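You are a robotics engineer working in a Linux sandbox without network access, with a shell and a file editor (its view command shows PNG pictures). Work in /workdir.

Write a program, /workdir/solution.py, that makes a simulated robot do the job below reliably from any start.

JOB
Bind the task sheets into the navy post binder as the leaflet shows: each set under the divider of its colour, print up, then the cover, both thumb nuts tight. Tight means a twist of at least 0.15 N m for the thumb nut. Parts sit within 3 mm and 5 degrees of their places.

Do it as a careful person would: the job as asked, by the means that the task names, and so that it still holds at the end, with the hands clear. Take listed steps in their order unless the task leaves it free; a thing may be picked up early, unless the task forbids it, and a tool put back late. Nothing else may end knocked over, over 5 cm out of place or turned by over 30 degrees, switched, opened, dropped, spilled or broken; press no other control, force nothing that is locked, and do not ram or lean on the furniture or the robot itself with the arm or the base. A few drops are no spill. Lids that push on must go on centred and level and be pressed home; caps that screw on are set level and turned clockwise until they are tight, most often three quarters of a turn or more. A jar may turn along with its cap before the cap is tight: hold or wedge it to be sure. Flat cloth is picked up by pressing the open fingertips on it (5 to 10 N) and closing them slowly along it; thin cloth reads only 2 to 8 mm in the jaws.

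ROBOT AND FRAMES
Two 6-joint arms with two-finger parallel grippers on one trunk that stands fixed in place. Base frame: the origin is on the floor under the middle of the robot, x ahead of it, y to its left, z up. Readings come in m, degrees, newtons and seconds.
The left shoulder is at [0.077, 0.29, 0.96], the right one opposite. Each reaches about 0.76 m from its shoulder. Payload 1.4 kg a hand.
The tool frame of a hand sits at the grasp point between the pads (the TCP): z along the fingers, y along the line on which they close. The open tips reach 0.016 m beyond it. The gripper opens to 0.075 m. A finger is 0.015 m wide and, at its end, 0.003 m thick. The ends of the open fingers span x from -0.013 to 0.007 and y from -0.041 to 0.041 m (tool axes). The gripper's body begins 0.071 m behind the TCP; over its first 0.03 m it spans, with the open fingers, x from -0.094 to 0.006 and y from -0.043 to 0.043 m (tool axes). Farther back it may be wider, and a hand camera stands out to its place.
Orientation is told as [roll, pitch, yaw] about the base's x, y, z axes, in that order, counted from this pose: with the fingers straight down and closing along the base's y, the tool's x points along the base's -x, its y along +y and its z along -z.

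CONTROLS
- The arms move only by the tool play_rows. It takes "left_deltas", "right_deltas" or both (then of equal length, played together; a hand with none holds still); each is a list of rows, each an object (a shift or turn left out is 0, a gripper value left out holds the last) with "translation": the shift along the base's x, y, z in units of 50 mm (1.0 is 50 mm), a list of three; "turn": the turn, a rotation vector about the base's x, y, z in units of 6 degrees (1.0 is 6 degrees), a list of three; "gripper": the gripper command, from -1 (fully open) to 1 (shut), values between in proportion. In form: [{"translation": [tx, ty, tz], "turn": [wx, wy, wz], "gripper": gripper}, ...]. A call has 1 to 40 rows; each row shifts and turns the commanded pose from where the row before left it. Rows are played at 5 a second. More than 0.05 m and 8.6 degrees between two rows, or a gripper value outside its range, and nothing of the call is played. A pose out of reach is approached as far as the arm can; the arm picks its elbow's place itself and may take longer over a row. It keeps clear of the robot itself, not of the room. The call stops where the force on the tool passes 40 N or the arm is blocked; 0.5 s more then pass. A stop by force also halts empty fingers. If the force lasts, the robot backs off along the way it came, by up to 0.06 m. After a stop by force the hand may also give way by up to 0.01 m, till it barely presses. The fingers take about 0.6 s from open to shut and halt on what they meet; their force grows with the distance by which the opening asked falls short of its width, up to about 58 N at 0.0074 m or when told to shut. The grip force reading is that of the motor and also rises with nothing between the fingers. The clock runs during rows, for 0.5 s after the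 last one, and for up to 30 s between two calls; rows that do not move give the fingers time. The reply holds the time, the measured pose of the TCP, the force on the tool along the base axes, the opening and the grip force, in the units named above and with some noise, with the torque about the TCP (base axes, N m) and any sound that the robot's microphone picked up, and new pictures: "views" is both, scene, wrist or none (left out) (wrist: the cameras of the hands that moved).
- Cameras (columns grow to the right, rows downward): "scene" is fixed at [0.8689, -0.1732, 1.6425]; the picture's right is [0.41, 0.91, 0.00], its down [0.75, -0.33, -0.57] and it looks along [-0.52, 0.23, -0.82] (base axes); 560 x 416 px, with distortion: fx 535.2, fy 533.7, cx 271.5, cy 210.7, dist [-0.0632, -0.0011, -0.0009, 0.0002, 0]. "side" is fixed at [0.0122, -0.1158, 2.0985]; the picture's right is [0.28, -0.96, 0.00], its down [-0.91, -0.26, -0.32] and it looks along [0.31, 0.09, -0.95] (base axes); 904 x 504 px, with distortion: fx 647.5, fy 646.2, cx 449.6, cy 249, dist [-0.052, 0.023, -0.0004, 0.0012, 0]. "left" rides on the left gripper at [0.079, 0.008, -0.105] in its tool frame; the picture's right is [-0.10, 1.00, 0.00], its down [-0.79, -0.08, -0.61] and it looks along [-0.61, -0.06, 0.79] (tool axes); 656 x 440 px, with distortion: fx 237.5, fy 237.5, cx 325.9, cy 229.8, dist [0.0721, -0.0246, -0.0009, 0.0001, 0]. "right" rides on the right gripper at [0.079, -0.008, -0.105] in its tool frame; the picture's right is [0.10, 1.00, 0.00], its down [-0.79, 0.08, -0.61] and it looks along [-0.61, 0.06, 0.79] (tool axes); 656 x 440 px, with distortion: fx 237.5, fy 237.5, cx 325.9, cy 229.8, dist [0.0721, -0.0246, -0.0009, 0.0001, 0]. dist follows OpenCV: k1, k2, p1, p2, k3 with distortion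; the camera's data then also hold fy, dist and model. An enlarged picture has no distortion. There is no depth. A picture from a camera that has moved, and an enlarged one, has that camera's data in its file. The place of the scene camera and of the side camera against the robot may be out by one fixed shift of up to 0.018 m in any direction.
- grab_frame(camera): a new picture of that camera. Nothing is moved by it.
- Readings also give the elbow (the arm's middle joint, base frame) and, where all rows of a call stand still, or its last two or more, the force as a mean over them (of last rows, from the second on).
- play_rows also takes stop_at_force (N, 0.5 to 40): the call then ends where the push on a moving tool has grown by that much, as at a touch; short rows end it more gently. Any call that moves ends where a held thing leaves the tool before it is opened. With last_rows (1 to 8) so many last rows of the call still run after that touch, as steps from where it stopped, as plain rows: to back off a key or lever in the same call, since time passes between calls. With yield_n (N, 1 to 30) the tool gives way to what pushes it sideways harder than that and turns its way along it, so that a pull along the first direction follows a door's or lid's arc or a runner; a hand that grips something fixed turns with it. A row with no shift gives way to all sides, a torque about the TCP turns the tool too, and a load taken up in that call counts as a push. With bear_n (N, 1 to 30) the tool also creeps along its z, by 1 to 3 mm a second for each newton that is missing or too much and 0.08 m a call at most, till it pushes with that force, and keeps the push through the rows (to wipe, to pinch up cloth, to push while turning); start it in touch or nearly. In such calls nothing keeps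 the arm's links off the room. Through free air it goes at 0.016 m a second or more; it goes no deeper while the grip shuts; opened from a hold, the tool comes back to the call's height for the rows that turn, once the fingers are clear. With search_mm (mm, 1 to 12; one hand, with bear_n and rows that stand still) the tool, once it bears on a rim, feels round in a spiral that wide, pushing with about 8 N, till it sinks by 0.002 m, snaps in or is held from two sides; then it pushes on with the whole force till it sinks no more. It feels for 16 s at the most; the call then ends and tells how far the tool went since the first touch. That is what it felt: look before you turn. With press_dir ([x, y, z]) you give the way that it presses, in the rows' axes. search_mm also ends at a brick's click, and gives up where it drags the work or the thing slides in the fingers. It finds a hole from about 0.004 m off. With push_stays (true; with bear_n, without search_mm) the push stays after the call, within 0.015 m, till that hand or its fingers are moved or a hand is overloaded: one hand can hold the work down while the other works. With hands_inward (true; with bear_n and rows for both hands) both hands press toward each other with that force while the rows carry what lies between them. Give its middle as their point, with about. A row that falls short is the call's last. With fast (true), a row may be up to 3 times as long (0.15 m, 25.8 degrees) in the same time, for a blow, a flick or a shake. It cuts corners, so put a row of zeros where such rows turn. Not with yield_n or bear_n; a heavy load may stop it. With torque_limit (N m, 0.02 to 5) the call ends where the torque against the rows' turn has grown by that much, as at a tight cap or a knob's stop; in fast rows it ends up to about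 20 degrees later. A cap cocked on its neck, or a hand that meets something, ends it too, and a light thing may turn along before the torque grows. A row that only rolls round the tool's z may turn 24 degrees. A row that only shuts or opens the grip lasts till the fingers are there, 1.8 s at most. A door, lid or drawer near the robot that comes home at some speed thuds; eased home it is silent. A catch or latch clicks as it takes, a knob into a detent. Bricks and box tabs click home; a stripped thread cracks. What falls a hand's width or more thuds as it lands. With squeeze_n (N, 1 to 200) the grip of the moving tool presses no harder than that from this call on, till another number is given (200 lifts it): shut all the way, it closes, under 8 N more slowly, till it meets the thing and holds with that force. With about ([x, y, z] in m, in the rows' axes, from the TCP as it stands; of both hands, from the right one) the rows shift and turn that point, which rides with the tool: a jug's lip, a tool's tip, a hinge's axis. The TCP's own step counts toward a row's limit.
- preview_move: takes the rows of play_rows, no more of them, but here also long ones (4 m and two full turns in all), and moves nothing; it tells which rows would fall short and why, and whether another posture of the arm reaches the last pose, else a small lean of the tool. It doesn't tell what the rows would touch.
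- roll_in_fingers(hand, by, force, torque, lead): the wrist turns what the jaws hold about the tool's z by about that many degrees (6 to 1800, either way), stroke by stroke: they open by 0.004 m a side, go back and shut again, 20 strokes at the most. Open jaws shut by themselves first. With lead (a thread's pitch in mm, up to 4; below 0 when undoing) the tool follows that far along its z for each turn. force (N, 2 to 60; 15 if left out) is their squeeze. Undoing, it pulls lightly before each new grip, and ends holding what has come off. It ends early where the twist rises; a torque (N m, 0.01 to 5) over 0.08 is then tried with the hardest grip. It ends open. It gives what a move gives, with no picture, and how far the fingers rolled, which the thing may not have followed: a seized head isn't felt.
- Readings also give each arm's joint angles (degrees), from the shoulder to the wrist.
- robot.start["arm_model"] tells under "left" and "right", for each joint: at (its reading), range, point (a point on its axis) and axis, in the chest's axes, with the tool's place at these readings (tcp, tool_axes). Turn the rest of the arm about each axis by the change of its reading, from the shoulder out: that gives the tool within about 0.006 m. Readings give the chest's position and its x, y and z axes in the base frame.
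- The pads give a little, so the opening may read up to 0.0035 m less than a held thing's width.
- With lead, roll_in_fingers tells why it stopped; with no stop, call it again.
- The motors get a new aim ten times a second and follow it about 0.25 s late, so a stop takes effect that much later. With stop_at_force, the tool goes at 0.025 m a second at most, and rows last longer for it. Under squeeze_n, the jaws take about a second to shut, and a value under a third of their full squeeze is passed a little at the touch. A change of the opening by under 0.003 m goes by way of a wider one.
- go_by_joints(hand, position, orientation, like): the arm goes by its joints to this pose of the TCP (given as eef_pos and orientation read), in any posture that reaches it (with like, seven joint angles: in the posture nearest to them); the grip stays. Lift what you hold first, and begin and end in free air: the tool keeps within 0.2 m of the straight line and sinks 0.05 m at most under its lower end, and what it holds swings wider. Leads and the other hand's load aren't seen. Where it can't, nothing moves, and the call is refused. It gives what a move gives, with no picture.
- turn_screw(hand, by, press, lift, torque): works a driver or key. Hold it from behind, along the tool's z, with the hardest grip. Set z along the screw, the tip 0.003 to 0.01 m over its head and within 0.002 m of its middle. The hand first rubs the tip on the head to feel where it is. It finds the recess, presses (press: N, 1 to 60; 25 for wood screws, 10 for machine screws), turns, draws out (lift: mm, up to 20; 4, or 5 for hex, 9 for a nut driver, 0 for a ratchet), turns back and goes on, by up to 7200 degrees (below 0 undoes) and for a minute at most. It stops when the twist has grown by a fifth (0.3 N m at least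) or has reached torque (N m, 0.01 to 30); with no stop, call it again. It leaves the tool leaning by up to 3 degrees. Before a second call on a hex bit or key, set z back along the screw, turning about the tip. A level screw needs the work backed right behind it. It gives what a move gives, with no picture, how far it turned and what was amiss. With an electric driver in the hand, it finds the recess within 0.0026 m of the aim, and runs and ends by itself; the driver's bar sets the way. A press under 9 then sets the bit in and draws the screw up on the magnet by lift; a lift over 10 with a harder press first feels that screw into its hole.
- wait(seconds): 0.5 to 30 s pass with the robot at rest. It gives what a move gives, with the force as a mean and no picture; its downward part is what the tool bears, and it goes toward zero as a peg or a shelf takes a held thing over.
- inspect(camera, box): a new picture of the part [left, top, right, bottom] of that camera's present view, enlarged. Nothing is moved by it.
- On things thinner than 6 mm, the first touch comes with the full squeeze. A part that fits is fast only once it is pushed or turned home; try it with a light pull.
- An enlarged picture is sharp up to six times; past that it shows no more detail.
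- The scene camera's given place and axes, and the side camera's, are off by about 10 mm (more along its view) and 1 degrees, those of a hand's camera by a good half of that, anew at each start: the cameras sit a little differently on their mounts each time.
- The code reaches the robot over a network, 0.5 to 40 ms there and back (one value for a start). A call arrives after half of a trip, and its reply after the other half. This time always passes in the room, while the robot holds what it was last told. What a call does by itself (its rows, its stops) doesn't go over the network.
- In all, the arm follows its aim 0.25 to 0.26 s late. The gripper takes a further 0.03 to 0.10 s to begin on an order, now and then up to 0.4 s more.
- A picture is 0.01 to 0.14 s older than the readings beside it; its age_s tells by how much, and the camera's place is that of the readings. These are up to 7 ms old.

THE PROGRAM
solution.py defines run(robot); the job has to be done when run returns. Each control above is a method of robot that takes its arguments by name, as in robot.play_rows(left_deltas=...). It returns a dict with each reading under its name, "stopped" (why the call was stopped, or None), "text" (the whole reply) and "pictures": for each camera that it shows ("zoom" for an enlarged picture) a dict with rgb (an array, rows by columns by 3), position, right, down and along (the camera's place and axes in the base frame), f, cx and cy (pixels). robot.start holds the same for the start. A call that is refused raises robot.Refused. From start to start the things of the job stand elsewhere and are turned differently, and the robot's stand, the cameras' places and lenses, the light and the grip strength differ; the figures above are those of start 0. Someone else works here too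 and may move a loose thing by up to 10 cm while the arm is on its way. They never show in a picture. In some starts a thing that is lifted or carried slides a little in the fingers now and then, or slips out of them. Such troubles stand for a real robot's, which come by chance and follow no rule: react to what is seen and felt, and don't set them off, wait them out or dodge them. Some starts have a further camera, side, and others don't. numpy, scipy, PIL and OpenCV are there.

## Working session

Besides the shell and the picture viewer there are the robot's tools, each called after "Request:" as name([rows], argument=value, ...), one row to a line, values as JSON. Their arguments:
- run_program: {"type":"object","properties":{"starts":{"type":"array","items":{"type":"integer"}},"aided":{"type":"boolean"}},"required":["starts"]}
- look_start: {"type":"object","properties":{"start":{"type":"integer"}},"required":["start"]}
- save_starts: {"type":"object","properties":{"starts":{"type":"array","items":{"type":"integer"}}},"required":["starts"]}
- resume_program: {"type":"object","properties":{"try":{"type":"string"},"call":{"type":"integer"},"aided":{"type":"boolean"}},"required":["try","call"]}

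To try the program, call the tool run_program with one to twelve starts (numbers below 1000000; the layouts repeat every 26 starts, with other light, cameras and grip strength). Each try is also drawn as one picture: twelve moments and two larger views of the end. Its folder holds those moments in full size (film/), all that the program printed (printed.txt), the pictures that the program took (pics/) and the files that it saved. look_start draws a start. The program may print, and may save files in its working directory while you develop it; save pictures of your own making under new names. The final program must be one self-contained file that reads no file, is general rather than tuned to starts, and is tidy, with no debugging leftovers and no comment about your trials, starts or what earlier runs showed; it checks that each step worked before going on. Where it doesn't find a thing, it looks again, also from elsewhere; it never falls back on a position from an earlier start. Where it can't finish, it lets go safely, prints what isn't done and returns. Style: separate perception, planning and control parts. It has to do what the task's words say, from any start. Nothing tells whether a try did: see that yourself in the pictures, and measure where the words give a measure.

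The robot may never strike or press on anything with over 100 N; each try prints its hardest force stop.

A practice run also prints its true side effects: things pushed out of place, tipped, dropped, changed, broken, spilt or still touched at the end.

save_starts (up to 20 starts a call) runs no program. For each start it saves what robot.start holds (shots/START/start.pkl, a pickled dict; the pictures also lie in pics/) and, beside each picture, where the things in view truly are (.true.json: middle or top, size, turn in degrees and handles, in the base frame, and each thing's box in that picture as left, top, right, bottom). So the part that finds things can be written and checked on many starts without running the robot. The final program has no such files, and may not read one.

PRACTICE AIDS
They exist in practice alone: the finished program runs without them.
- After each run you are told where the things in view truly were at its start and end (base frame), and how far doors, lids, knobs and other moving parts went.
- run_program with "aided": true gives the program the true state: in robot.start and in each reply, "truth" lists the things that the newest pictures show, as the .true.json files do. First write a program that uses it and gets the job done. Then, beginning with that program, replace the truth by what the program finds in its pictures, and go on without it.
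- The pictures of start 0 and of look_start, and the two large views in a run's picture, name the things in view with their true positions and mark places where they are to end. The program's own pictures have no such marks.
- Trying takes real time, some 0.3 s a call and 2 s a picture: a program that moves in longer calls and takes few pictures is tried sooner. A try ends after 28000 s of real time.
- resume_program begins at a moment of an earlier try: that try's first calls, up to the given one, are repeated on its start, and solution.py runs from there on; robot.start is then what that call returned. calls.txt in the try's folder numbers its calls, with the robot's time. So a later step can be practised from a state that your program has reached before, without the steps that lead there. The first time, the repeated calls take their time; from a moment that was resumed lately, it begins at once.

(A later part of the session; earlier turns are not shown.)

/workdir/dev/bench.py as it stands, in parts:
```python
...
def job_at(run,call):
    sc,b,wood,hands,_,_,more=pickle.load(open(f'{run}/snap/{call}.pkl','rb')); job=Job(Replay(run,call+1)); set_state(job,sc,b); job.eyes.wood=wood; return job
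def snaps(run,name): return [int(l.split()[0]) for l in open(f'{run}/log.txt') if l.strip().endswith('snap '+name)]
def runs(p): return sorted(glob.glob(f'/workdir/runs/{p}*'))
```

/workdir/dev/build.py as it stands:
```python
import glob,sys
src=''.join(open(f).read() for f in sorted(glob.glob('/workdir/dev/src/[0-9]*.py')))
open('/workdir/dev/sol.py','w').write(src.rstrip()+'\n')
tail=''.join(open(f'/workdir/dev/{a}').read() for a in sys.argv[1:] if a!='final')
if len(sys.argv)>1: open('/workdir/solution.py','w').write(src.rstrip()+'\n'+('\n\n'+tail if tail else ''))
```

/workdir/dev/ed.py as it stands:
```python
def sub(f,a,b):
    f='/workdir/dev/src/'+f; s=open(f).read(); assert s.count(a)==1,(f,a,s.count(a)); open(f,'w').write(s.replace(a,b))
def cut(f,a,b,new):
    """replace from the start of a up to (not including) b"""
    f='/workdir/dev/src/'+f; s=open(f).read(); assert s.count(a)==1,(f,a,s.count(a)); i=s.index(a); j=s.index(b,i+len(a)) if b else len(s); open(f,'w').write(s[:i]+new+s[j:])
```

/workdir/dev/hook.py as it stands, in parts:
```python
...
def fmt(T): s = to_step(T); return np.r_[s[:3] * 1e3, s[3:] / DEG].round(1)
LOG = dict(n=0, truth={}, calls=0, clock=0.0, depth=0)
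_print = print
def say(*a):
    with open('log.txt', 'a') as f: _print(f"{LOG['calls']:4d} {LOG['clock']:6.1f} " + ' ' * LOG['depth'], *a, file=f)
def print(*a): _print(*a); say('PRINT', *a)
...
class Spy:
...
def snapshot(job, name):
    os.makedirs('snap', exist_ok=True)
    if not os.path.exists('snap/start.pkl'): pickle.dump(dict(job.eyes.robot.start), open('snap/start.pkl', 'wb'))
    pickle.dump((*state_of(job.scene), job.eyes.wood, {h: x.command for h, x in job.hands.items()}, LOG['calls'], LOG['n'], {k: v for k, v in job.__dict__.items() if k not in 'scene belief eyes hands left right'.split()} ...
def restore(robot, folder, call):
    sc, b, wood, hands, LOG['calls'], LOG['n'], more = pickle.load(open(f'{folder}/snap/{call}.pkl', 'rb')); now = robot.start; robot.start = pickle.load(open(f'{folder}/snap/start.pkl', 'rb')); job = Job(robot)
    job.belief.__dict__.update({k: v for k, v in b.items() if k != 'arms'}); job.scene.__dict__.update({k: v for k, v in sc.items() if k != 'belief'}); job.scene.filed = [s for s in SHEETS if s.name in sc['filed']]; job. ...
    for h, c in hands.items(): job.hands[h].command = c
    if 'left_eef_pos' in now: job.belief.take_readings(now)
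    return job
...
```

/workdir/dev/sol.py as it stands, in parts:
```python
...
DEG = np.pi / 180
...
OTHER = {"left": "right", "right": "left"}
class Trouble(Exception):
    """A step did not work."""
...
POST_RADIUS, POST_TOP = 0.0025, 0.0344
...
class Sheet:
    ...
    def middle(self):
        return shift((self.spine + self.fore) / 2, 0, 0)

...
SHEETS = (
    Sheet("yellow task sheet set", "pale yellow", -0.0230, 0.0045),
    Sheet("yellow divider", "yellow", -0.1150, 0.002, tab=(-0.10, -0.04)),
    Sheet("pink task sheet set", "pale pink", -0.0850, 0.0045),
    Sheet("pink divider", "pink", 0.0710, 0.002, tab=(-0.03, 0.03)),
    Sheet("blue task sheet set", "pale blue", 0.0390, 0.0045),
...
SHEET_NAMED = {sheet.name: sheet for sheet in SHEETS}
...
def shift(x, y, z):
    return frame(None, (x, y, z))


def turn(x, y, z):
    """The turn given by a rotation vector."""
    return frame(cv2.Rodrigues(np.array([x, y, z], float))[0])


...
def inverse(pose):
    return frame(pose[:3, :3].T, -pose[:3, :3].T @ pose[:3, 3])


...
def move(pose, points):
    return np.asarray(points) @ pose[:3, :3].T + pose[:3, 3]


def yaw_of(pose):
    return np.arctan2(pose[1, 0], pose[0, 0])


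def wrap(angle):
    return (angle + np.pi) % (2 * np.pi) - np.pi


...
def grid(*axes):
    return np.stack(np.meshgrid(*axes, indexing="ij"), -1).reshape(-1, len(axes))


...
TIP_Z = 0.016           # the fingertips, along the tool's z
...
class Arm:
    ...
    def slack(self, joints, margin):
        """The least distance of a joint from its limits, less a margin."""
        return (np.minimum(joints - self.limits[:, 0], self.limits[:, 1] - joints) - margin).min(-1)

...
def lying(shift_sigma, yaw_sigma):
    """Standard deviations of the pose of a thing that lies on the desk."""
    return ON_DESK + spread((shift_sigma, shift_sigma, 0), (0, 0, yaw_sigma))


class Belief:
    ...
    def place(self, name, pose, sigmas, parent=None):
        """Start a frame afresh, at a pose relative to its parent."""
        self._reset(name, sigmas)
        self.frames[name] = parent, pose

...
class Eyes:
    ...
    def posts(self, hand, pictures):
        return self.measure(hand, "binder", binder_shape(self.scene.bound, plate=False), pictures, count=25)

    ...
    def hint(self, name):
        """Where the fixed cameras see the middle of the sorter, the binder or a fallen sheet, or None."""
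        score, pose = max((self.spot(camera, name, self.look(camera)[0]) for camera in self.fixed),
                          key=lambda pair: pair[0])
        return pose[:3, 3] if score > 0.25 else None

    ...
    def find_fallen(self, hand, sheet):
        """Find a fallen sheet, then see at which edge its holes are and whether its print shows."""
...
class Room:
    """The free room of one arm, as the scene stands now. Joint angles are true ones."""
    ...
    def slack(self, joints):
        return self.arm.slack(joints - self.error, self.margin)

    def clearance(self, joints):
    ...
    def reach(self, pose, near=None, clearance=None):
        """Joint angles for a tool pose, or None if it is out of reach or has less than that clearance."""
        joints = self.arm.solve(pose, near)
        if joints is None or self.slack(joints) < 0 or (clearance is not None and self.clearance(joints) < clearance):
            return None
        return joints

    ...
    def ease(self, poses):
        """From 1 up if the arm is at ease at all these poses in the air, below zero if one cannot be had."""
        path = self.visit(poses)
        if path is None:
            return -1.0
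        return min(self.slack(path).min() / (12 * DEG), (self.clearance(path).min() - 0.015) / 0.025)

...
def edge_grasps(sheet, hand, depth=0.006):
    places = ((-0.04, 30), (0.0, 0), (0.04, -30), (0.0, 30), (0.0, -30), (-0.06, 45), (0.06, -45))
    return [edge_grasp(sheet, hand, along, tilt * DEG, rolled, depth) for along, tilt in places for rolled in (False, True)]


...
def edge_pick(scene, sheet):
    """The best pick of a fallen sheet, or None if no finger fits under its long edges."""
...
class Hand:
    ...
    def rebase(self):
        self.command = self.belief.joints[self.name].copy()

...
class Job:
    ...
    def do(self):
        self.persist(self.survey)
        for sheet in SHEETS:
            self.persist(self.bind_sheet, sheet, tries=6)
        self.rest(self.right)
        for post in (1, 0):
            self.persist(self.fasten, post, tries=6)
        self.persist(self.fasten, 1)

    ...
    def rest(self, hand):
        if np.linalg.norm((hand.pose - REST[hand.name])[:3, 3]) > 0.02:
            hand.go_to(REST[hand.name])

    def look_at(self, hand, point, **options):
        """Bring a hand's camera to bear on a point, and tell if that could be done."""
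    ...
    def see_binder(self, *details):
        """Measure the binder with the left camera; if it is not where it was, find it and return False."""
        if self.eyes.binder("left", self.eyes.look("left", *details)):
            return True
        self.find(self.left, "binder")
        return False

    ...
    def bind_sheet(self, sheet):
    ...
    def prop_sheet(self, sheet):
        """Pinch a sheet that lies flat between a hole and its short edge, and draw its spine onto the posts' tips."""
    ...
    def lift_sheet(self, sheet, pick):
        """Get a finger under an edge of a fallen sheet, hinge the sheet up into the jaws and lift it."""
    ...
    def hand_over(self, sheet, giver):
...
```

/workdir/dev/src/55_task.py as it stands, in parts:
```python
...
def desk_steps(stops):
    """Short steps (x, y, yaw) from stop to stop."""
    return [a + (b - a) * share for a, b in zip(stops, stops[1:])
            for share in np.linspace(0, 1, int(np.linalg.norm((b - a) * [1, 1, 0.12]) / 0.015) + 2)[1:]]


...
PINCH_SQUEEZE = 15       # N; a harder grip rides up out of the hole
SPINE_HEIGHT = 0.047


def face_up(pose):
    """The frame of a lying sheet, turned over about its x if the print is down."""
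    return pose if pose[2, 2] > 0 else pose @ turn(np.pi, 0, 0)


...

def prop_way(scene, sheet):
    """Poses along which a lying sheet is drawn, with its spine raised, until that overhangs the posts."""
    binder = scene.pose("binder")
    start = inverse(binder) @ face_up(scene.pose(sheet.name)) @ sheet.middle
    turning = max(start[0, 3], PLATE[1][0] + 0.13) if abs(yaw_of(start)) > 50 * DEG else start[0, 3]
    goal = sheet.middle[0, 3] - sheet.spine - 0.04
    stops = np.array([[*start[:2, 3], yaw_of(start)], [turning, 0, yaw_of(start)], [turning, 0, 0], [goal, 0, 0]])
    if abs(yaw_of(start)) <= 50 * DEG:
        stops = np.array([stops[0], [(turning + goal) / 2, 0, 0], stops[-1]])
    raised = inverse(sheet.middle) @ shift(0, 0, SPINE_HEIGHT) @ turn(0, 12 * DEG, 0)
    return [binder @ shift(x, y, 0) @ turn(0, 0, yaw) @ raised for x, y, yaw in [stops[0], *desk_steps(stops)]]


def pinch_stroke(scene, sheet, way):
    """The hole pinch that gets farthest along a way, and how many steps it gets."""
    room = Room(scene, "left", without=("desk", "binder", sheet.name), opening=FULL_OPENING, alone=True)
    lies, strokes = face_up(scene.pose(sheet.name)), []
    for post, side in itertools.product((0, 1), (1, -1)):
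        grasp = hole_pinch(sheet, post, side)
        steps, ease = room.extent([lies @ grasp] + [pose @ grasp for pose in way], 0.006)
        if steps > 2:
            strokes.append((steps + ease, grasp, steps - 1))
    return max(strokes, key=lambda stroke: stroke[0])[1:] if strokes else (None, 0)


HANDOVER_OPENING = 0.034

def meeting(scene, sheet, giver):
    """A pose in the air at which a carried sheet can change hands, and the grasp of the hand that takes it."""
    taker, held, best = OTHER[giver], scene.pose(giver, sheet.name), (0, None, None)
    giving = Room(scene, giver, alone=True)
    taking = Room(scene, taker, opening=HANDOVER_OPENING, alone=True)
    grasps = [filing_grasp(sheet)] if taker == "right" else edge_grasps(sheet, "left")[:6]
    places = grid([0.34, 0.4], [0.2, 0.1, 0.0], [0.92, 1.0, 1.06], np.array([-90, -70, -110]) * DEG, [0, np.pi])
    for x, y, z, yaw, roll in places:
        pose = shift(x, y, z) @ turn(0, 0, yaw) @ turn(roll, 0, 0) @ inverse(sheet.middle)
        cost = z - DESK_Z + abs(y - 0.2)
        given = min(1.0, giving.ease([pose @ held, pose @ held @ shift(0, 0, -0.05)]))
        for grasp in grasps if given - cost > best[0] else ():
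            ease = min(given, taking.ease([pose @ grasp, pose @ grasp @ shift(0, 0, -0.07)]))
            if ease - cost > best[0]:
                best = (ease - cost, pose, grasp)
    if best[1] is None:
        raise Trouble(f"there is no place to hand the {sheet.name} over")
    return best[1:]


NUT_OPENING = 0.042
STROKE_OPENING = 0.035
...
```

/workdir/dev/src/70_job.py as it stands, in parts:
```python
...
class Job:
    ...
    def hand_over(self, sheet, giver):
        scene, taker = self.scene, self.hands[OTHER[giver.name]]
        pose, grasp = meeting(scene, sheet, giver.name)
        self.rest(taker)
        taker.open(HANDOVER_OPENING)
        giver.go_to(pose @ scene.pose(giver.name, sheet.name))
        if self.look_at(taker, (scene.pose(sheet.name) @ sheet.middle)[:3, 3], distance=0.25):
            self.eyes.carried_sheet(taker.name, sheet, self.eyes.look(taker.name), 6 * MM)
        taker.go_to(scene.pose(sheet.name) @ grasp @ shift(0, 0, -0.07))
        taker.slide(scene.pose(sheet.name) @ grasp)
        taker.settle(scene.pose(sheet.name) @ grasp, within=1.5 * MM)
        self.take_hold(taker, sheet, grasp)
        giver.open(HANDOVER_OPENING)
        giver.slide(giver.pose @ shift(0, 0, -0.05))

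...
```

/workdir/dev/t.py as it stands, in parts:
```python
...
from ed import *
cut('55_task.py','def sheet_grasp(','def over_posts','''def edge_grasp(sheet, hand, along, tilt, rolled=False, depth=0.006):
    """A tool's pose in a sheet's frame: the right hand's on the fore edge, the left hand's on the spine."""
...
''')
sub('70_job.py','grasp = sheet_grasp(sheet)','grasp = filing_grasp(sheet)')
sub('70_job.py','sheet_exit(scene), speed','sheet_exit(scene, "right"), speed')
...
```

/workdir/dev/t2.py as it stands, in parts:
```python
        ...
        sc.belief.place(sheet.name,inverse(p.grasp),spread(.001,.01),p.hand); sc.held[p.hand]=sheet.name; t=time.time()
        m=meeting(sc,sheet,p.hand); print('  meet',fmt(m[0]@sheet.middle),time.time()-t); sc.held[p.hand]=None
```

```bash
cd /workdir/dev; export OMP_NUM_THREADS=1 OPENBLAS_NUM_THREADS=1; python3 build.py; cat > t4.py <<'E'
from bench import *
import time
sheet=SHEETS[2]
for run in runs('019')+runs('020'):
    s=snaps(run,'bind_sheet')
    if len(s)<2: continue
    job=job_at(run,s[1]); sc=job.scene; sc.fallen=[]; b=sc.pose('binder'); out=[]
    sc.filed=list(SHEETS[3:]); sc.bound=2
    for dy in (0,-0.03,-0.06):
        sc.belief.place('binder',shift(0,dy,0)@b,lying(.001,.01))
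        room=Room(sc,'right',opening=.016,alone=True); best=[]
        for over in (0.03,):
            pitch=np.arcsin(POST_TOP/(0.148-over))
            pose=sc.pose('binder')@shift(0,0,POST_TOP+sheet.thickness/2)@turn(0,-pitch,0)@shift(over-sheet.fore,0,0)
            for i,g in enumerate(edge_grasps(sheet,'right')):
                j=room.reach(pose@g)
                if j is not None and room.clearance(j)>0: best.append((i,int(room.slack(j)/DEG),int(room.clearance(j)*1e3)))
        out.append(best)
    print(run[-3:],fmt(b)[[0,1,5]],'sorter',fmt(sc.pose('sorter'))[:2],round(sc.front,2),round(sc.back,2),out)
E
python3 t4.py
```

```text
100 [424.17 442.16 -88.38] sorter [ 437.21 -129.08] 0.27 0.58 [[], [(10, 21, 9)], [(0, 30, 9), (1, 14, 5), (3, 8, 12), (6, 10, 11), (10, 33, 9)]]
101 [ 453.43  444.2  -104.25] sorter [412.9  -66.11] 0.28 0.6 [[], [], [(0, 15, 9)]]
102 [ 458.96  441.42 -105.09] sorter [ 447.9  -103.17] 0.28 0.61 [[], [], [(0, 14, 9)]]
103 [ 433.1   442.57 -103.91] sorter [396.56 -24.79] 0.24 0.56 [[], [], [(0, 26, 9), (3, 17, 11), (6, 18, 11), (10, 18, 9)]]
104 [416.43 487.73 -89.1 ] sorter [ 409.22 -100.47] 0.26 0.58 [[], [], []]
105 [478.33 446.94 -97.52] sorter [480.4  -49.78] 0.33 0.64 [[], [], []]
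106 [ 446.05  439.96 -105.27] sorter [408.6  -99.71] 0.27 0.59 [[], [], [(0, 22, 9), (3, 10, 12), (6, 11, 11)]]
107 [ 449.52  444.08 -101.6 ] sorter [420.2  -96.15] 0.27 0.6 [[], [], [(0, 19, 9), (10, 14, 3)]]
108 [ 493.98  445.92 -105.59] sorter [ 459.88 -162.25] 0.32 0.64 [[], [], []]
109 [450.51  97.49  68.25] sorter [ 461.23 -228.78] 0.32 0.65 [[], [], []]
110 [ 444.17  440.97 -105.91] sorter [440.62 -98.17] 0.27 0.59 [[], [], [(0, 21, 9), (3, 10, 12), (6, 10, 11)]]
111 [397.95 484.71 -87.25] sorter [ 369.5  -100.19] 0.22 0.54 [[], [], [(10, 18, 9)]]
112 [ 466.84  441.24 -105.31] sorter [ 469.28 -140.03] 0.31 0.63 [[], [], [(0, 6, 0)]]
113 [ 457.76  442.66 -105.73] sorter [ 402.94 -101.45] 0.28 0.61 [[], [], [(0, 12, 7)]]
114 [ 500.08  398.21 -112.13] sorter [486.66  -5.36] 0.34 0.65 [[], [], [(0, 23, 9), (3, 21, 12), (6, 21, 11), (10, 14, 4)]]
115 [464.45 437.89 -86.18] sorter [ 452.6  -221.03] 0.33 0.61 [[], [], [(0, 14, 9), (1, 15, 5), (10, 29, 9)]]
116 [ 475.16  440.59 -108.12] sorter [467.97 -51.05] 0.32 0.64 [[], [], []]
117 [ 437.91  476.11 -105.54] sorter [446.53   5.96] 0.28 0.61 [[], [], []]
118 [424.17 442.16 -90.94] sorter [ 402.69 -181.75] 0.27 0.58 [[], [(10, 17, 8)], [(0, 30, 9), (1, 19, 5), (3, 13, 12), (6, 15, 11), (10, 29, 9)]]
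119 [ 479.97  429.89 -106.29] sorter [ 483.37 -194.25] 0.33 0.64 [[], [], []]
120 [ 507.14  438.31 -105.02] sorter [ 478.24 -196.64] 0.33 0.65 [[], [], []]
121 [ 498.52  440.8  -106.96] sorter [475.29 -49.79] 0.32 0.64 [[], [], []]
122 [476.45 442.07 -89.61] sorter [ 462.93 -158.54] 0.32 0.64 [[], [], [(10, 25, 9)]]
123 [ 470.25  438.02 -106.55] sorter [ 471.88 -142.98] 0.32 0.63 [[], [], [(0, 7, 1)]]
```

```bash
cd /workdir/dev; export OMP_NUM_THREADS=1 OPENBLAS_NUM_THREADS=1; cat > e1.py <<'E'
from ed import *
cut('55_task.py','def prop_way(','def pinch_stroke(','''def prop_way(scene, sheet):
    """Poses along which a lying sheet is drawn, with its spine raised, until that overhangs the posts."""
    binder = scene.pose("binder")
    start = inverse(binder) @ face_up(scene.pose(sheet.name)) @ sheet.middle
    skew = np.clip(wrap(PROPPED_YAW - yaw_of(binder)), -25 * DEG, 25 * DEG)
    angle, along = wrap(yaw_of(start) - skew), np.array([np.cos(skew), np.sin(skew)])
    goal = (sheet.middle[0, 3] - sheet.spine - OVERHANG) * along
    if abs(angle) > 50 * DEG:
        turning = [[0.14, 0, skew + angle], [0.14, 0, skew]]
    else:
        turning = [[*goal + np.clip(np.linalg.norm(start[:2, 3] - goal) / 2, 0, 0.07) * along, skew]]
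    stops = np.array([[*start[:2, 3], skew + angle], *turning, [*goal, skew]])
    raised = inverse(sheet.middle) @ shift(0, 0, SPINE_HEIGHT) @ turn(0, 12 * DEG, 0)
    return [binder @ shift(x, y, 0) @ turn(0, 0, yaw) @ raised for x, y, yaw in [stops[0], *desk_steps(stops)]]


''')
sub('55_task.py','SPINE_HEIGHT = 0.047\n','SPINE_HEIGHT, OVERHANG = 0.047, 0.045\nPROPPED_YAW = -78 * DEG  # a sheet that points this way has its spine toward the left hand\n')
cut('55_task.py','def meeting(','NUT_OPENING =','''def meeting(scene, sheet, giver, grasps):
    """A pose in the air at which a carried sheet can change hands, and the first of some grasps that can take it."""
    held = scene.pose(giver, sheet.name)
    giving = Room(scene, giver, alone=True)
    taking = Room(scene, OTHER[giver], opening=HANDOVER_OPENING, alone=True)
    places = grid([0.36, 0.42, 0.48], [0.05, 0.15, -0.05], [1.1, 1.16], np.array([-80, -100, -120]) * DEG,
                  np.array([0, -30, 150, 180]) * DEG)
    poses = [shift(x, y, z) @ turn(0, 0, yaw) @ turn(roll, 0, 0) @ inverse(sheet.middle) for x, y, z, yaw, roll in places]
    given = [(ease, pose) for pose in poses if (ease := giving.ease([pose @ held, pose @ held @ shift(0, 0, -0.05)])) > 0]
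    for grasp in grasps:
        eases = [min(1.0, ease, taking.ease([pose @ grasp, pose @ grasp @ shift(0, 0, -0.07)])) for ease, pose in given]
        if max(eases, default=0) > 0.15:
            return given[np.argmax(eases)][1], grasp
    raise Trouble(f"there is no place to hand the {sheet.name} over")


def taker_grasps(sheet, hand):
    """The grasps by which a hand takes a sheet from the other, the most useful first."""
    grasps = edge_grasps(sheet, hand)
    return [grasps[i] for i in ((0, 3, 2) if hand == "right" else (5, 13, 4))]


''')
sub('70_job.py','meeting(scene, sheet, giver.name)','meeting(scene, sheet, giver.name, taker_grasps(sheet, taker.name))')
E
python3 e1.py; python3 build.py; sed -i 's/m=meeting(sc,sheet,p.hand)/m=meeting(sc,sheet,p.hand,taker_grasps(sheet,OTHER[p.hand]))/; s/P=sc.pose(.binder.)@shift(0,0,POST_TOP+.002)@turn(0,a,0)@shift(-.028,0,0)/P=sc.pose("binder")@shift(0,0,POST_TOP+.002)@turn(0,a,0)@turn(0,0,PROPPED_YAW-yaw_of(sc.pose("binder")))@shift(-.033,0,0)/' t2.py; sed -i 's/fmt(m\[0\]@sheet.middle),/fmt(m[0]@sheet.middle),fmt(m[1]),/' t2.py; python3 t2.py; sed -n 160,172p /workdir/runs/024_start100/calls.txt; grep -n "snap flat" -B3 /workdir/runs/024_start100/log.txt
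```

```text
left [-54.43  17.43  73.91  70.1   66.   -50.44] 14.905698545538796 0.09295879522067865
right [-35.68 -13.04 106.32  61.6   73.05 -31.89] 24.81892455269273 0.09430643046768986
None 0.31783461570739746
18 18 [ -5.08 -76.25  17.35   0.56 144.99   1.76] 0.34154343605041504
0 1 ###################
0 -1 ............#######
1 1 ##ooooooooooooooooo
1 -1 ..........ooooooooo
0 0 ('left', array([ -6.  , -40.  ,   0.  , -80.93,  46.72, -46.72]), np.float64(0.02223735072453278)) 0.412670373916626
  meet [ 360.   50. 1160.    0.    0.  -80.] [130.   -40.     0.    52.38 -90.73 -90.73] 0.6786062717437744
0 1 ('left', array([-6.  , 40.  ,  0.  , 80.93, 46.72, 46.72]), np.float64(0.02223735072453278)) 0.4116828441619873
  meet [ 480.     50.   1160.    101.28 -120.7   -32.34] [130.     0.     0.    69.28 -69.28 -69.28] 0.809124231338501
2 0 ('left', array([ -6.  , -40.  ,   0.  , -80.93,  46.72, -46.72]), np.float64(0.028202099292274005)) 0.41019153594970703
  meet [ 360.   50. 1160.    0.    0.  -80.] [130.   -40.     0.    52.38 -90.73 -90.73] 0.6997060775756836
2 1 ('left', array([-6.  , 40.  ,  0.  , 80.93, 46.72, 46.72]), np.float64(0.028202099292274005)) 0.45305871963500977
  meet [ 480.     50.   1160.    101.28 -120.7   -32.34] [130.     0.     0.    69.28 -69.28 -69.28] 0.9175329208374023
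6 0 ('left', array([ -6.  , -40.  ,   0.  , -80.93,  46.72, -46.72]), np.float64(0.028202099292274005)) 0.4225161075592041
  meet [ 360.   50. 1160.    0.    0.  -80.] [130.   -40.     0.    52.38 -90.73 -90.73] 0.7240118980407715
6 1 ('left', array([-6.  , 40.  ,  0.  , 80.93, 46.72, 46.72]), np.float64(0.028202099292274005)) 0.3966820240020752
  meet [ 480.     50.   1160.    101.28 -120.7   -32.34] [130.     0.     0.    69.28 -69.28 -69.28] 0.8041608333587646
160 236.5 s play_rows
161 237.6 s play_rows
162 237.7 s grab_frame
163 240.6 s play_rows
164 240.6 s grab_frame
165 242.2 s play_rows
166 243.5 s play_rows
167 243.5 s grab_frame
168 245.8 s grab_frame
169 249.1 s play_rows
170 253.1 s play_rows
171 253.1 s grab_frame
172 253.1 s inspect
4- 112  227.4   = True 
5- 123  242.2  > look_at left [0.419, 0.16, 0.75]
6- 124  243.5   = True 
7: 126  243.5  snap flat
```

```bash
cd /workdir/dev; export OMP_NUM_THREADS=1 OPENBLAS_NUM_THREADS=1; cat > t_lib.py <<'E'

def truth(job,name,tag,hand='left'):
    LOG['truth'].pop(name,None); job.eyes.robot.grab_frame(camera='scene'); t=LOG['truth'].get(name,[{}])[-1]
    r=LOG['reply']; say('TRUTH',tag,[t.get(k) for k in ('centre','yaw','tilt')],'believed',fmt(job.scene.pose(name)@SHEET_NAMED[name].middle),'open',r[hand+'_opening'],'F',r[hand+'_ft_force'],'grip',r[hand+'_grip_force'],'tip',(move(job.hands[hand].pose,[0.005,0,TIP_Z])*1e3).round(1))
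def resume(robot,folder,call,real=None):
    job=restore(Spy(robot),'/workdir/runs/'+folder,call); job.left.rebase(); job.right.rebase(); LOG['calls']=real or call; return job
def see(job,sheet,point=None):
    eyes=job.eyes; job.look_at(job.left,eyes.hint(sheet.name) if point is None else point,distance=0.3); _print('found',eyes.find_fallen('left',sheet),fmt(job.scene.pose(sheet.name))); truth(job,sheet.name,'seen')
def watch(job,sheet,*names):
    """truth after each of these Hand methods"""
    for n in names:
        def wrap_(n,f):
            def g(self,*a,**k):
                r=f(self,*a,**k); truth(job,sheet.name,n,self.name); return r
            setattr(Hand,n,g)
        wrap_(n,getattr(Hand,n))
def guarded(f):
    def run(robot):
        try: f(robot)
        except Exception:
            import traceback; say(traceback.format_exc()); _print(traceback.format_exc().splitlines()[-1])
    return run
E
cat > t_exp.py <<'E'
@guarded
def run(robot):
    job=resume(robot,'024_start100',126,168); sc=job.scene; eyes=job.eyes; L=job.left; sheet=SHEETS[2]
    watch(job,sheet,'shut','open','rise')
    job.rest(job.right); snapshot(job,'before')
    job.prop_sheet(sheet)
    see(job,sheet,(sc.pose(sheet.name)@sheet.middle)[:3,3]); job.see_binder(); snapshot(job,'propped')
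    pick=edge_pick(sc,sheet); say(pick)
    job.lift_sheet(sheet,pick); truth(job,sheet.name,'lifted'); snapshot(job,'lifted')
    job.hand_over(sheet,L); truth(job,sheet.name,'handed','right'); snapshot(job,'handed')
    job.bind_sheet(sheet)
E
python3 build.py hook.py t_lib.py t_exp.py
```

```text
(no output)
```

Request:
resume_program(try="024_start100", call=168, aided=true)

```text
start 100: the program ran to its end; ended at 360 s after 85 calls; force stops 0; side effects: none; picture: runs/025_start100/film.png
truly, at the start (base frame, m): navy post binder middle [0.407, 0.129, 0.767], turned -96.0 degrees; yellow task sheet set middle [0.441, -0.149, 0.83], turned -76.0 degrees; yellow divider middle [0.438, -0.241, 0.837], turned 89.0 degrees; pink task sheet set middle [0.439, -0.211, 0.83], turned -76.0 degrees; pink divider middle [0.443, -0.055, 0.837], turned 89.0 degrees; blue task sheet set middle [0.442, -0.087, 0.83], turned -76.0 degrees; blue divider middle [0.44, -0.179, 0.837], turned 89.0 degrees; navy binder cover middle [0.442, -0.118, 0.841], turned -77.0 degrees; thumb nut middle [0.305, -0.078, 0.757], turned -54.0 degrees; thumb nut middle [0.531, -0.022, 0.763], turned -85.0 degrees; desk sorter middle [0.441, -0.126, 0.776], turned -91.0 degrees; binder leaflet middle [0.667, 0.119, 0.883], turned -91.0 degrees; highlighter cap middle [0.559, -0.411, 0.759], turned 178.0 degrees; highlighter middle [0.562, -0.363, 0.759], turned 177.0 degrees; glue stick cap middle [0.59, -0.19, 0.831], turned -90.0 degrees; marker pen cap middle [0.604, -0.401, 0.759], turned 2.0 degrees
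truly, at the end (base frame, m): navy post binder middle [0.426, 0.38, 0.767], turned -87.0 degrees; yellow task sheet set middle [0.425, 0.385, 0.756], turned -87.0 degrees; yellow divider middle [0.426, 0.378, 0.759], turned -87.0 degrees; pink task sheet set middle [0.425, 0.384, 0.763], turned -87.0 degrees; pink divider middle [0.432, -0.137, 0.837], turned -88.0 degrees; blue task sheet set middle [0.43, -0.167, 0.83], turned -6.0 degrees; blue divider middle [0.433, -0.259, 0.837], turned 90.0 degrees; navy binder cover middle [0.431, -0.197, 0.841], turned 82.0 degrees; thumb nut middle [0.305, -0.078, 0.757], turned -54.0 degrees; thumb nut middle [0.514, -0.098, 0.763], turned -81.0 degrees; binder leaflet middle [0.674, 0.116, 0.883], turned -92.0 degrees; number 7 TASK UPDATE-labelled sheet middle [0.792, 0.484, 0.752], its own corners [[0.647, 0.593, 0.751], [0.641, 0.383, 0.751], [0.938, 0.375, 0.751], [0.944, 0.585, 0.752]], 100% lying open; number 2 ADMIN-labelled sheet middle [0.792, 0.502, 0.75], its own corners [[0.653, 0.62, 0.75], [0.635, 0.411, 0.75], [0.931, 0.385, 0.75], [0.949, 0.594, 0.75]], 100% lying open
found True [418.4 466.7 792.6   9.3  11.1 -81. ]
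```

```bash
cd /workdir/runs/025_start100; cut -c1-260 log.txt | grep -v holes
```

```text
 169  247.2  snap before
 169  247.2  > prop_sheet pink task sheet set
 171  248.2   TRUTH open [[0.423, 0.183, 0.752], -74.0, 0] believed [421.6 181.1 752.2  -0.4  -0.1 -74.4] open 0.0685 F [4.6, -2.3, -0.2] grip 0.0 tip [392.7 171.1 905.9]
 174  252.6   m37 left pink task sheet set: True 0.94 0.93 483 d [0.5 1.  2.1 0.7 0.5 0.1]
 177  255.0   m38 left pink task sheet set: True 0.93 0.92 440 d [ 1.7 -0.6 -0.6 -0.1  0.1 -0.2]
 185  262.4   > shut 0.059 0.064 15
 186  263.8    = True left 61.4
 187  263.8   TRUTH shut [[0.425, 0.181, 0.752], -74.0, 0] believed [420.9 179.3 752.8  -0.    0.1 -74.1] open 0.0614 F [-1.4, 4.2, 12.5] grip 11.1 tip [334.4 215.9 752.6]
 192  278.7   TRUTH open [[0.43, 0.408, 0.779], -81.0, 13] believed [420.9 179.3 752.8  -0.    0.1 -74.1] open 0.0746 F [-2.3, -1.4, 0.0] grip 0.1 tip [339.6 454.7 796.5]
 194  280.2   TRUTH rise [[0.43, 0.408, 0.779], -81.0, 13] believed [425.6 410.5 780.1   7.6  11.4 -78.4] open 0.0746 F [1.0, -0.2, -1.8] grip 0.1 tip [340.  454.6 835.2]
 194  280.2  > look_at left [0.426, 0.411, 0.78]
 195  285.2   = True 
 197  285.2  TRUTH seen [[0.43, 0.408, 0.779], -81.0, 13] believed [427.5 407.  778.3   9.3  11.1 -81. ] open 0.0746 F [-7.1, -2.5, -3.2] grip 0.0 tip [397.4 423.3 935.9]
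 198  285.2  m39 left binder: True 1.00 0.97 136 d [-6.1 -3.5 -1.3 -0.5  0.7 -0. ]
 198  285.2  snap propped
 198  285.2  Pick(hand='left', grasp=array([[ 0.5 ,  0.  ,  0.87, -0.01],
       [-0.87, -0.  ,  0.5 , -0.04],
       [ 0.  , -1.  ,  0.  ,  0.  ],
       [ 0.  ,  0.  ,  0.  ,  1.  ]]), opening=np.float64(0.02223735072453278), beside=array([[ 0.49, -0.21,  0.85, -0.06],
       [-0.87, -0.  ,  0.5 , -0.04],
       [-0.1 , -0.98, -0.18,  0.  ],
       [ 0.  ,  0.  ,  0.  ,  1.  ]]), under=array([[ 0.49, -0.21,  0.85, -0.01],
       [-0.87, -0.  ,  0.5 , -0.04],
       [-0.1 , -0.98, -0.18,  0.  ],
       [ 0.  ,  0.  ,  0.  ,  1.  ]]), raised=array([[ 0.49, -0.21,  0.85, -0.  ],
       [-0.87, -0.  ,  0.5 , -0.04],
       [-0.1 , -0.98, -0.18,  0.03],
       [ 0.  ,  0.  ,  0.  ,  1.  ]]))
 198  285.2  > lift_sheet pink task sheet set Pick(hand='left', grasp=array([[ 0.5 ,  0.  ,  0.87, -0.01],
       [-0.87, -0.  ,  0.5 , -0.04],
       [ 0.  , -1.  ,  0.  ,  0.  ],
       [ 0.  ,  0.  ,  0.  ,  1.  ]]), opening=np.float64(0.02223735072453278), beside=array([[ 0.49, -0.21,  0.85, -0.06],
       [-0.87, -0.  ,  0.5 , -0.04],
       [-0.1 , -0.98, -0.18,  0.  ],
       [ 0.  ,  0.  ,  0.  ,  1.  ]]), under=array([[ 0.49, -0.21,  0.85, -0.01],
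       [-0.87, -0.  ,  0.5 , -0.04],
       [-0.1 , -0.98, -0.18,  0.  ],
       [ 0.  ,  0.  ,  0.  ,  1.  ]]), raised=array([[ 0.49, -0.21,  0.85, -0.  ],
       [-0.87, -0.  ,  0.5 , -0.04],
       [-0.1 , -0.98, -0.18,  0.03],
       [ 0.  ,  0.  ,  0.  ,  1.  ]]))
 200  292.0   TRUTH open [[0.43, 0.408, 0.779], -81.0, 13] believed [430.5 402.2 780.    9.1  10.2 -80.9] open 0.0234 F [-0.9, -0.2, -0.4] grip 0.0 tip [398.9 420.4 936.7]
 202  295.8   m40 left pink task sheet set: True 0.84 0.84 302 d [ 0.4  1.4 -3.6 -0.6  1.3 -0.7]
 206  302.0   > shut
 207  304.6    = True left 4.5
 208  304.6   TRUTH shut [[0.433, 0.404, 0.787], -80.0, 19] believed [430.9 403.1 780.2   9.2  10.8 -81.1] open 0.0045 F [1.3, 4.4, 0.1] grip 23.5 tip [390.4 442.1 801.7]
 209  306.2   > take_hold left pink task sheet set .
 209  306.2    > shut 0.003 0.006
 210  306.9     = True left 4.2
 211  306.9    TRUTH shut [[0.429, 0.406, 0.793], -82.0, 25] believed [430.9 403.1 780.2   9.2  10.8 -81.1] open 0.0042 F [1.7, 5.4, -2.2] grip 57.4 tip [388.9 443.2 812.3]
 213  308.7  TRUTH lifted [[0.427, 0.409, 0.833], -83.0, 27] believed [428.9 405.1 830.7  20.8  23.  -80.7] open 0.0042 F [0.9, 0.5, -4.1] grip 56.8 tip [386.9 445.4 855. ]
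 213  308.7  snap lifted
 213  308.7  > hand_over pink task sheet set left
 215  310.2   TRUTH open [[0.427, 0.409, 0.833], -83.0, 27] believed [428.9 405.2 830.6  20.8  23.1 -80.6] open 0.0346 F [0.4, -0.4, 2.0] grip 0.0 tip [ 302.2 -440.2 1013.8]
 216  317.3   > look_at right [0.363, 0.048, 1.156]
 216  317.3    = False 
 219  326.7   > take_hold right pink task sheet set .
 219  326.7    > shut 0.003 0.006
 220  327.7     = True right 3.8
 221  327.7    TRUTH shut [[0.361, 0.055, 1.153], -80.0, 2] believed [ 362.5   47.3 1155.8   -0.2    2.   -79.9] open 0.0038 F [-1.3, -1.0, 1.3] grip 56.9 tip [ 337.1   -9.5 1154. ]
 223  328.6   TRUTH open [[0.361, 0.055, 1.153], -80.0, 2] believed [ 363.8   47.7 1154.6    0.     2.   -79.9] open 0.0342 F [-0.4, 1.4, -1.1] grip 0.1 tip [ 317.6   92.  1161.5]
 225  331.0  TRUTH handed [[0.361, 0.055, 1.153], -80.0, 2] believed [ 363.8   47.7 1154.3   -0.1    2.1  -79.9] open 0.0038 F [-1.4, -2.0, 0.1] grip 57.3 tip [ 337.1   -9.5 1153.8]
 225  331.0  snap handed
 225  331.0  snap bind_sheet
 225  331.0  > bind_sheet pink task sheet set
 225  331.0   > watch_posts
 225  331.0    > look_at left [0.435, 0.423, 0.78]
 226  337.1     = True 
 228  337.1    m41 left binder: True 0.96 0.86 468 d [-5.8 -4.9  0.3 -0.6  0.4  0.1]
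 228  337.1   > present_sheet pink task sheet set
 231  342.2    m42 left pink task sheet set: True 0.97 0.97 440 d [-5.2 -2.9 -2.3 -0.1 -0.2 -0.9]
 231  342.2    m43 left binder: True 0.95 0.86 321 d [-0.   0.7  0.4  0.2  0.   0. ]
 231  342.2   > thread pink task sheet set
 234  345.3    m44 left pink task sheet set: True 0.98 0.98 421 d [-0.1 -0.6 -0.2 -0.2  0.4  0. ]
 246  353.0    m45 left pink task sheet set: True 1.00 1.00 375 d [ 0.4  0.1  0.6 -0.1  0.1  0.1]
 246  353.0   > release_sheet pink task sheet set
 248  354.3    TRUTH open [[0.425, 0.386, 0.78], -87.0, 14] believed [426.3 381.2 791.   -5.8  -6.  -88.3] open 0.0128 F [-3.3, -5.6, 3.2] grip 0.8 tip [396.1 324.4 799.1]
 251  359.4    TRUTH rise [[0.425, 0.384, 0.763], -87.0, 0] believed [425.8 381.7 761.9   0.1   0.1 -88.3] open 0.0128 F [2.6, 3.1, -4.8] grip 0.0 tip [398.4 275.9 836.7]
 251  359.4   > flatten pink task sheet set
 251  359.4    > watch_posts
 253  359.4    m46 left pink task sheet set: True 0.97 0.97 388 d [ 1.1 -1.   1.9 -0.7  0.1  0.1]
 253  359.4    m47 left binder: True 0.92 0.86 420 d [-0.4  0.9  0.  -0.1  0.1  0. ]
```

View /workdir/runs/025_start100/film.png

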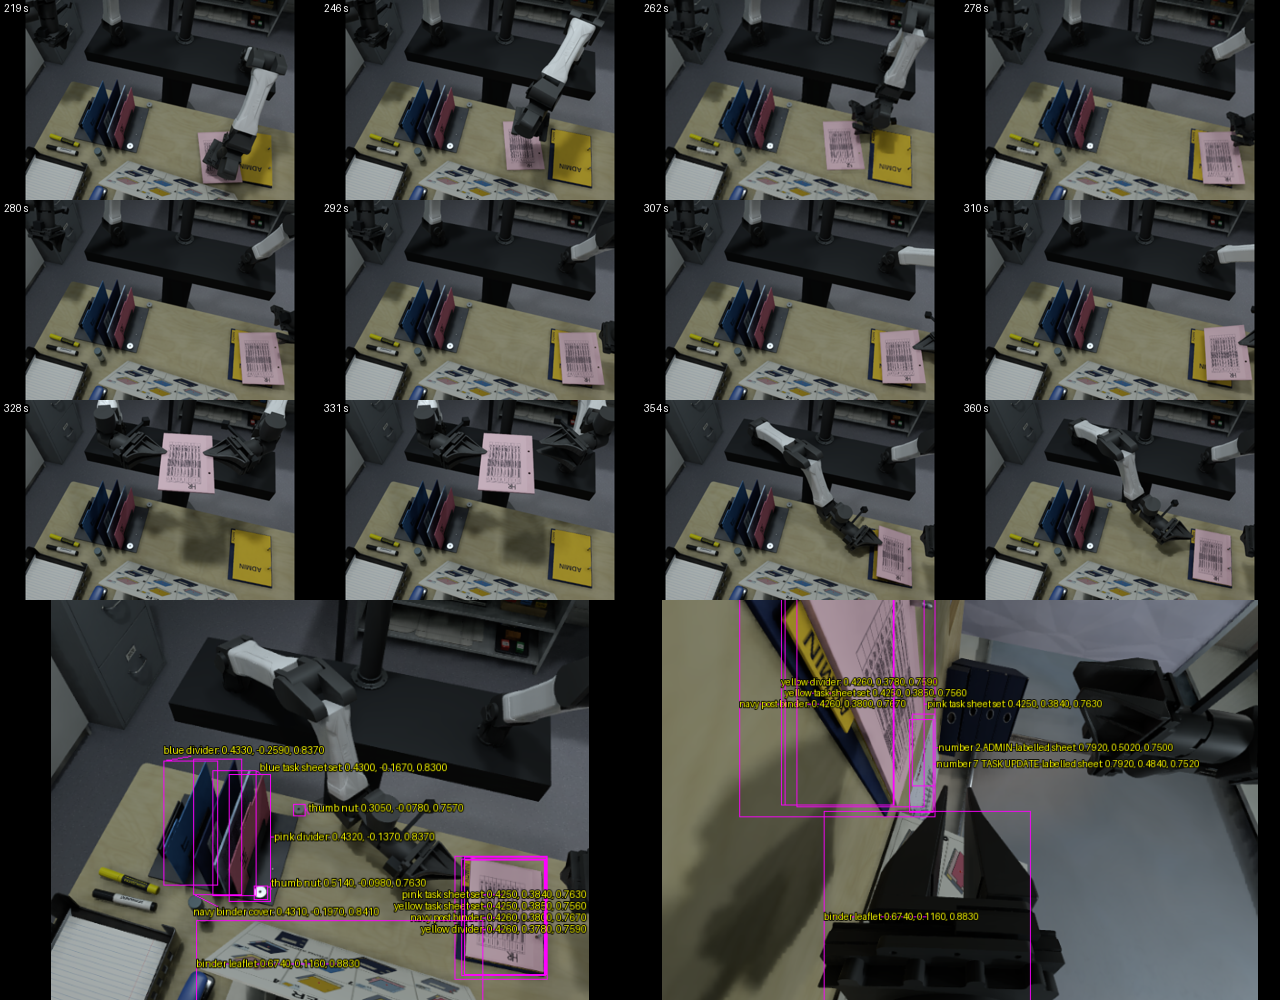

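```bash
cd /workdir/runs; for r in 018* 019* 020*; do if grep -q "left the tool" $r/log.txt; then echo == $r; grep -n "left the tool" -B5 -A2 $r/log.txt | cut -c1-170 | grep -v "holes\|nut \[" | head -24; fi; done
```

```text
== 019_start100
114- 103  141.8    m36 right pink task sheet set: True 0.97 236 d [ 0.1  0.1 -0.5  0.1  0.1  0. ]
115- 105  145.3    > shut 0.0027999999999999995 0.006
116- 106  146.3     = True right 3.8
117- 107  151.7   > watch_posts
118- 107  151.7   > present_sheet pink task sheet set
119: 108  156.9    STOP play_rows stopped in row 21 (right hand): the held thing left the tool; the commanded pose is now the measured one
120- 108  156.9    ! the pink task sheet set slipped out of the fingers
121- 108  156.9   ! the pink task sheet set slipped out of the fingers
== 020_start113
318- 273  347.5    m80 left binder: True 0.88 0.83 336 d [ 0.1 -0.2  0.1 -0.1 -0.1  0. ]
319- 273  347.5   > thread blue divider
320- 276  349.3    m81 left blue divider: True 0.97 0.94 555 d [ 0.7  1.8 -2.   0.1  0.  -0. ]
323: 278  351.4    STOP play_rows stopped in row 2 (right hand): the held thing left the tool; the commanded pose is now the measured one
324- 278  351.4    ! the blue divider slipped out of the fingers
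325- 278  351.4   ! the blue divider slipped out of the fingers
== 020_start122
283- 272  374.5   > take_sheet navy binder cover
284- 275  379.4    m79 right sorter: True 0.97 0.96 264 d [-1.4 -0.2 -2.7  0.2  0.4 -0.1]
285- 275  379.4    m80 right navy binder cover: True 0.96 0.95 188 d [-0.1  0.2  0.4 -0.   0.2  0. ]
286- 277  382.8    > shut 0.001 0.005
287- 278  383.8     = True right 2.5
288: 279  386.0    STOP play_rows stopped in row 9 (right hand): the held thing left the tool; the commanded pose is now the measured one
289- 279  386.0    ! the navy binder cover slipped out of the fingers
290- 279  386.0   ! the navy binder cover slipped out of the fingers
== 020_start123
152- 140  193.2    m44 right pink divider: True 0.68 0.65 272 d [ 0.1  0.5  0.2 -0.1 -0.7  0. ]
153- 144  197.9    > shut 0.0 0.004
154- 145  198.8     = True right 1.0
155- 146  201.0   > watch_posts
156- 146  201.0   > present_sheet pink divider
157: 147  203.9    STOP play_rows stopped in row 11 (right hand): the held thing left the tool; the commanded pose is now the measured one
158- 147  203.9    ! the pink divider slipped out of the fingers
159- 147  203.9   ! the pink divider slipped out of the fingers
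```

```bash
cd /workdir/runs; for r in 115 116 122; do echo == $r; grep -v "holes\|nut \[" 020_start$r/log.txt | awk '/!/{f=1} f' | cut -c1-150 | head -0; grep -n "PRINT" 020_start$r/log.txt | cut -c1-170 | uniq -f3 | head -12; done; grep -v "holes\|nut \[" 020_start116/log.txt | sed -n '/snap fasten/,$p' | cut -c1-150 | grep -v "m[0-9]* left binder\|stroke\|shut\|= True left 2" | tail -60 | head -50
```

```text
== 115
312: 290  384.5  PRINT Trying again: the left hand has no room to turn the thumb nut.
352: 296  391.1  PRINT Stopped: the left hand has no room to turn the thumb nut.
355: 300  397.9  PRINT Not done: the nut of post 1 is not tight; the nut of post 2 is not tight.
== 116
431: 408  623.5  PRINT Trying again: no loose thumb nut is to be found within reach.
616: 520  844.7  PRINT Stopped: no loose thumb nut is to be found within reach.
619: 524  851.5  PRINT Not done: the nut of post 1 is not tight.
== 122
291: 279  386.0  PRINT Trying again: the navy binder cover slipped out of the fingers.
360: 340  460.0  PRINT Trying again: the thumb nut is not seen in the hand.
682: 652 1004.6  PRINT The binder is complete.
 485  775.4      = True 
 486  775.4     m149 left sorter: False 0.87 0.87 53 d [-0.6 -1.8  0.9 -0.2 -0.  -0.3]
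 486  775.4     > look_at left [0.478, 0.117, 0.75]
 487  778.8      = True 
 488  778.8     m150 left sorter: True 1.00 1.00 240 d [-0.3  0.4 -0.  -0.1  0.1  0. ]
 489  783.2     > look_at right [0.478, -0.253, 0.75]
 490  786.1      = True 
 491  786.1     m151 right sorter: True 1.00 1.00 226 d [ 0.4  0.7 -0.3  0.3 -0.   0.1]
 492  789.6     > look_at left [0.478, 0.297, 0.75]
 493  792.5      = True 
 494  792.5     m152 left sorter: True 1.00 1.00 168 d [-0.4 -2.2 -2.4  0.2 -0.2 -0.4]
 494  792.5     > look_at left [0.478, -0.053, 0.75]
 495  795.7      = True 
 496  795.7     m153 left sorter: True 0.99 0.99 193 d [ 1.6 -1.2  2.2 -0.8  0.2  0.3]
 496  795.7     > look_at left [0.478, 0.547, 0.75]
 497  800.5      = True 
 498  800.5     m154 left sorter: False 0.00 0.00 0 d [0. 0. 0. 0. 0. 0.]
 498  800.5     ! no loose thumb nut is to be found within reach
 498  800.5    ! no loose thumb nut is to be found within reach
 498  800.5   ! no loose thumb nut is to be found within reach
 498  800.5  PRINT Trying again: no loose thumb nut is to be found within reach.
 498  800.5  > back_off
 498  800.5  snap fasten
 498  800.5  > fasten 0
 498  800.5   > fetch_nut
 498  800.5    > find_nut
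 498  800.5     > nut_places
 498  800.5      = <generator object Job.nut_places at 0x7f6b84daddf0> 
 498  800.5     > look_at left [0.586, 0.083, 0.755]
 499  805.1      = True 
 500  805.1     m155 left sorter: True 0.95 0.95 153 d [ 0.4 -0.1  0.8 -0.2 -0.  -0.1]
 503  809.5     > look_at left [0.559, 0.405, 0.759]
 504  812.8      = True 
 505  812.8     m156 left sorter: False 0.94 0.93 33 d [-2.4  0.8 -1.6  0.1  0.1 -0.2]
 506  812.8     found thumb nut 2 [586.6  81.7 754.9] tilt 42
 506  812.8     > look_at left [0.631, 0.062, 0.759]
 507  819.0      = True 
 508  819.0     m157 left sorter: False 0.96 0.96 54 d [-1.2 -1.7  0.8 -0.2  0.  -0.4]
 508  819.0     > look_at left [0.478, 0.116, 0.75]
 509  822.6      = True 
 510  822.6     m158 left sorter: True 1.00 1.00 227 d [-0.4  0.3 -0.1 -0.1  0.1  0.1]
 511  827.2     > look_at right [0.478, -0.254, 0.75]
 512  830.2      = True 
 513  830.2     m159 right sorter: True 1.00 1.00 233 d [ 0.4  0.7 -0.5  0.2 -0.1  0.1]
 514  833.7     > look_at left [0.478, 0.296, 0.75]
 515  836.6      = True 
 516  836.6     m160 left sorter: True 1.00 1.00 169 d [-0.  -1.7 -2.5  0.2 -0.2 -0.3]
 516  836.6     > look_at left [0.478, -0.054, 0.75]
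 517  839.9      = True 
 518  839.9     m161 left sorter: True 0.99 0.99 193 d [ 1.6 -1.3  2.2 -0.8  0.2  0.3]
```

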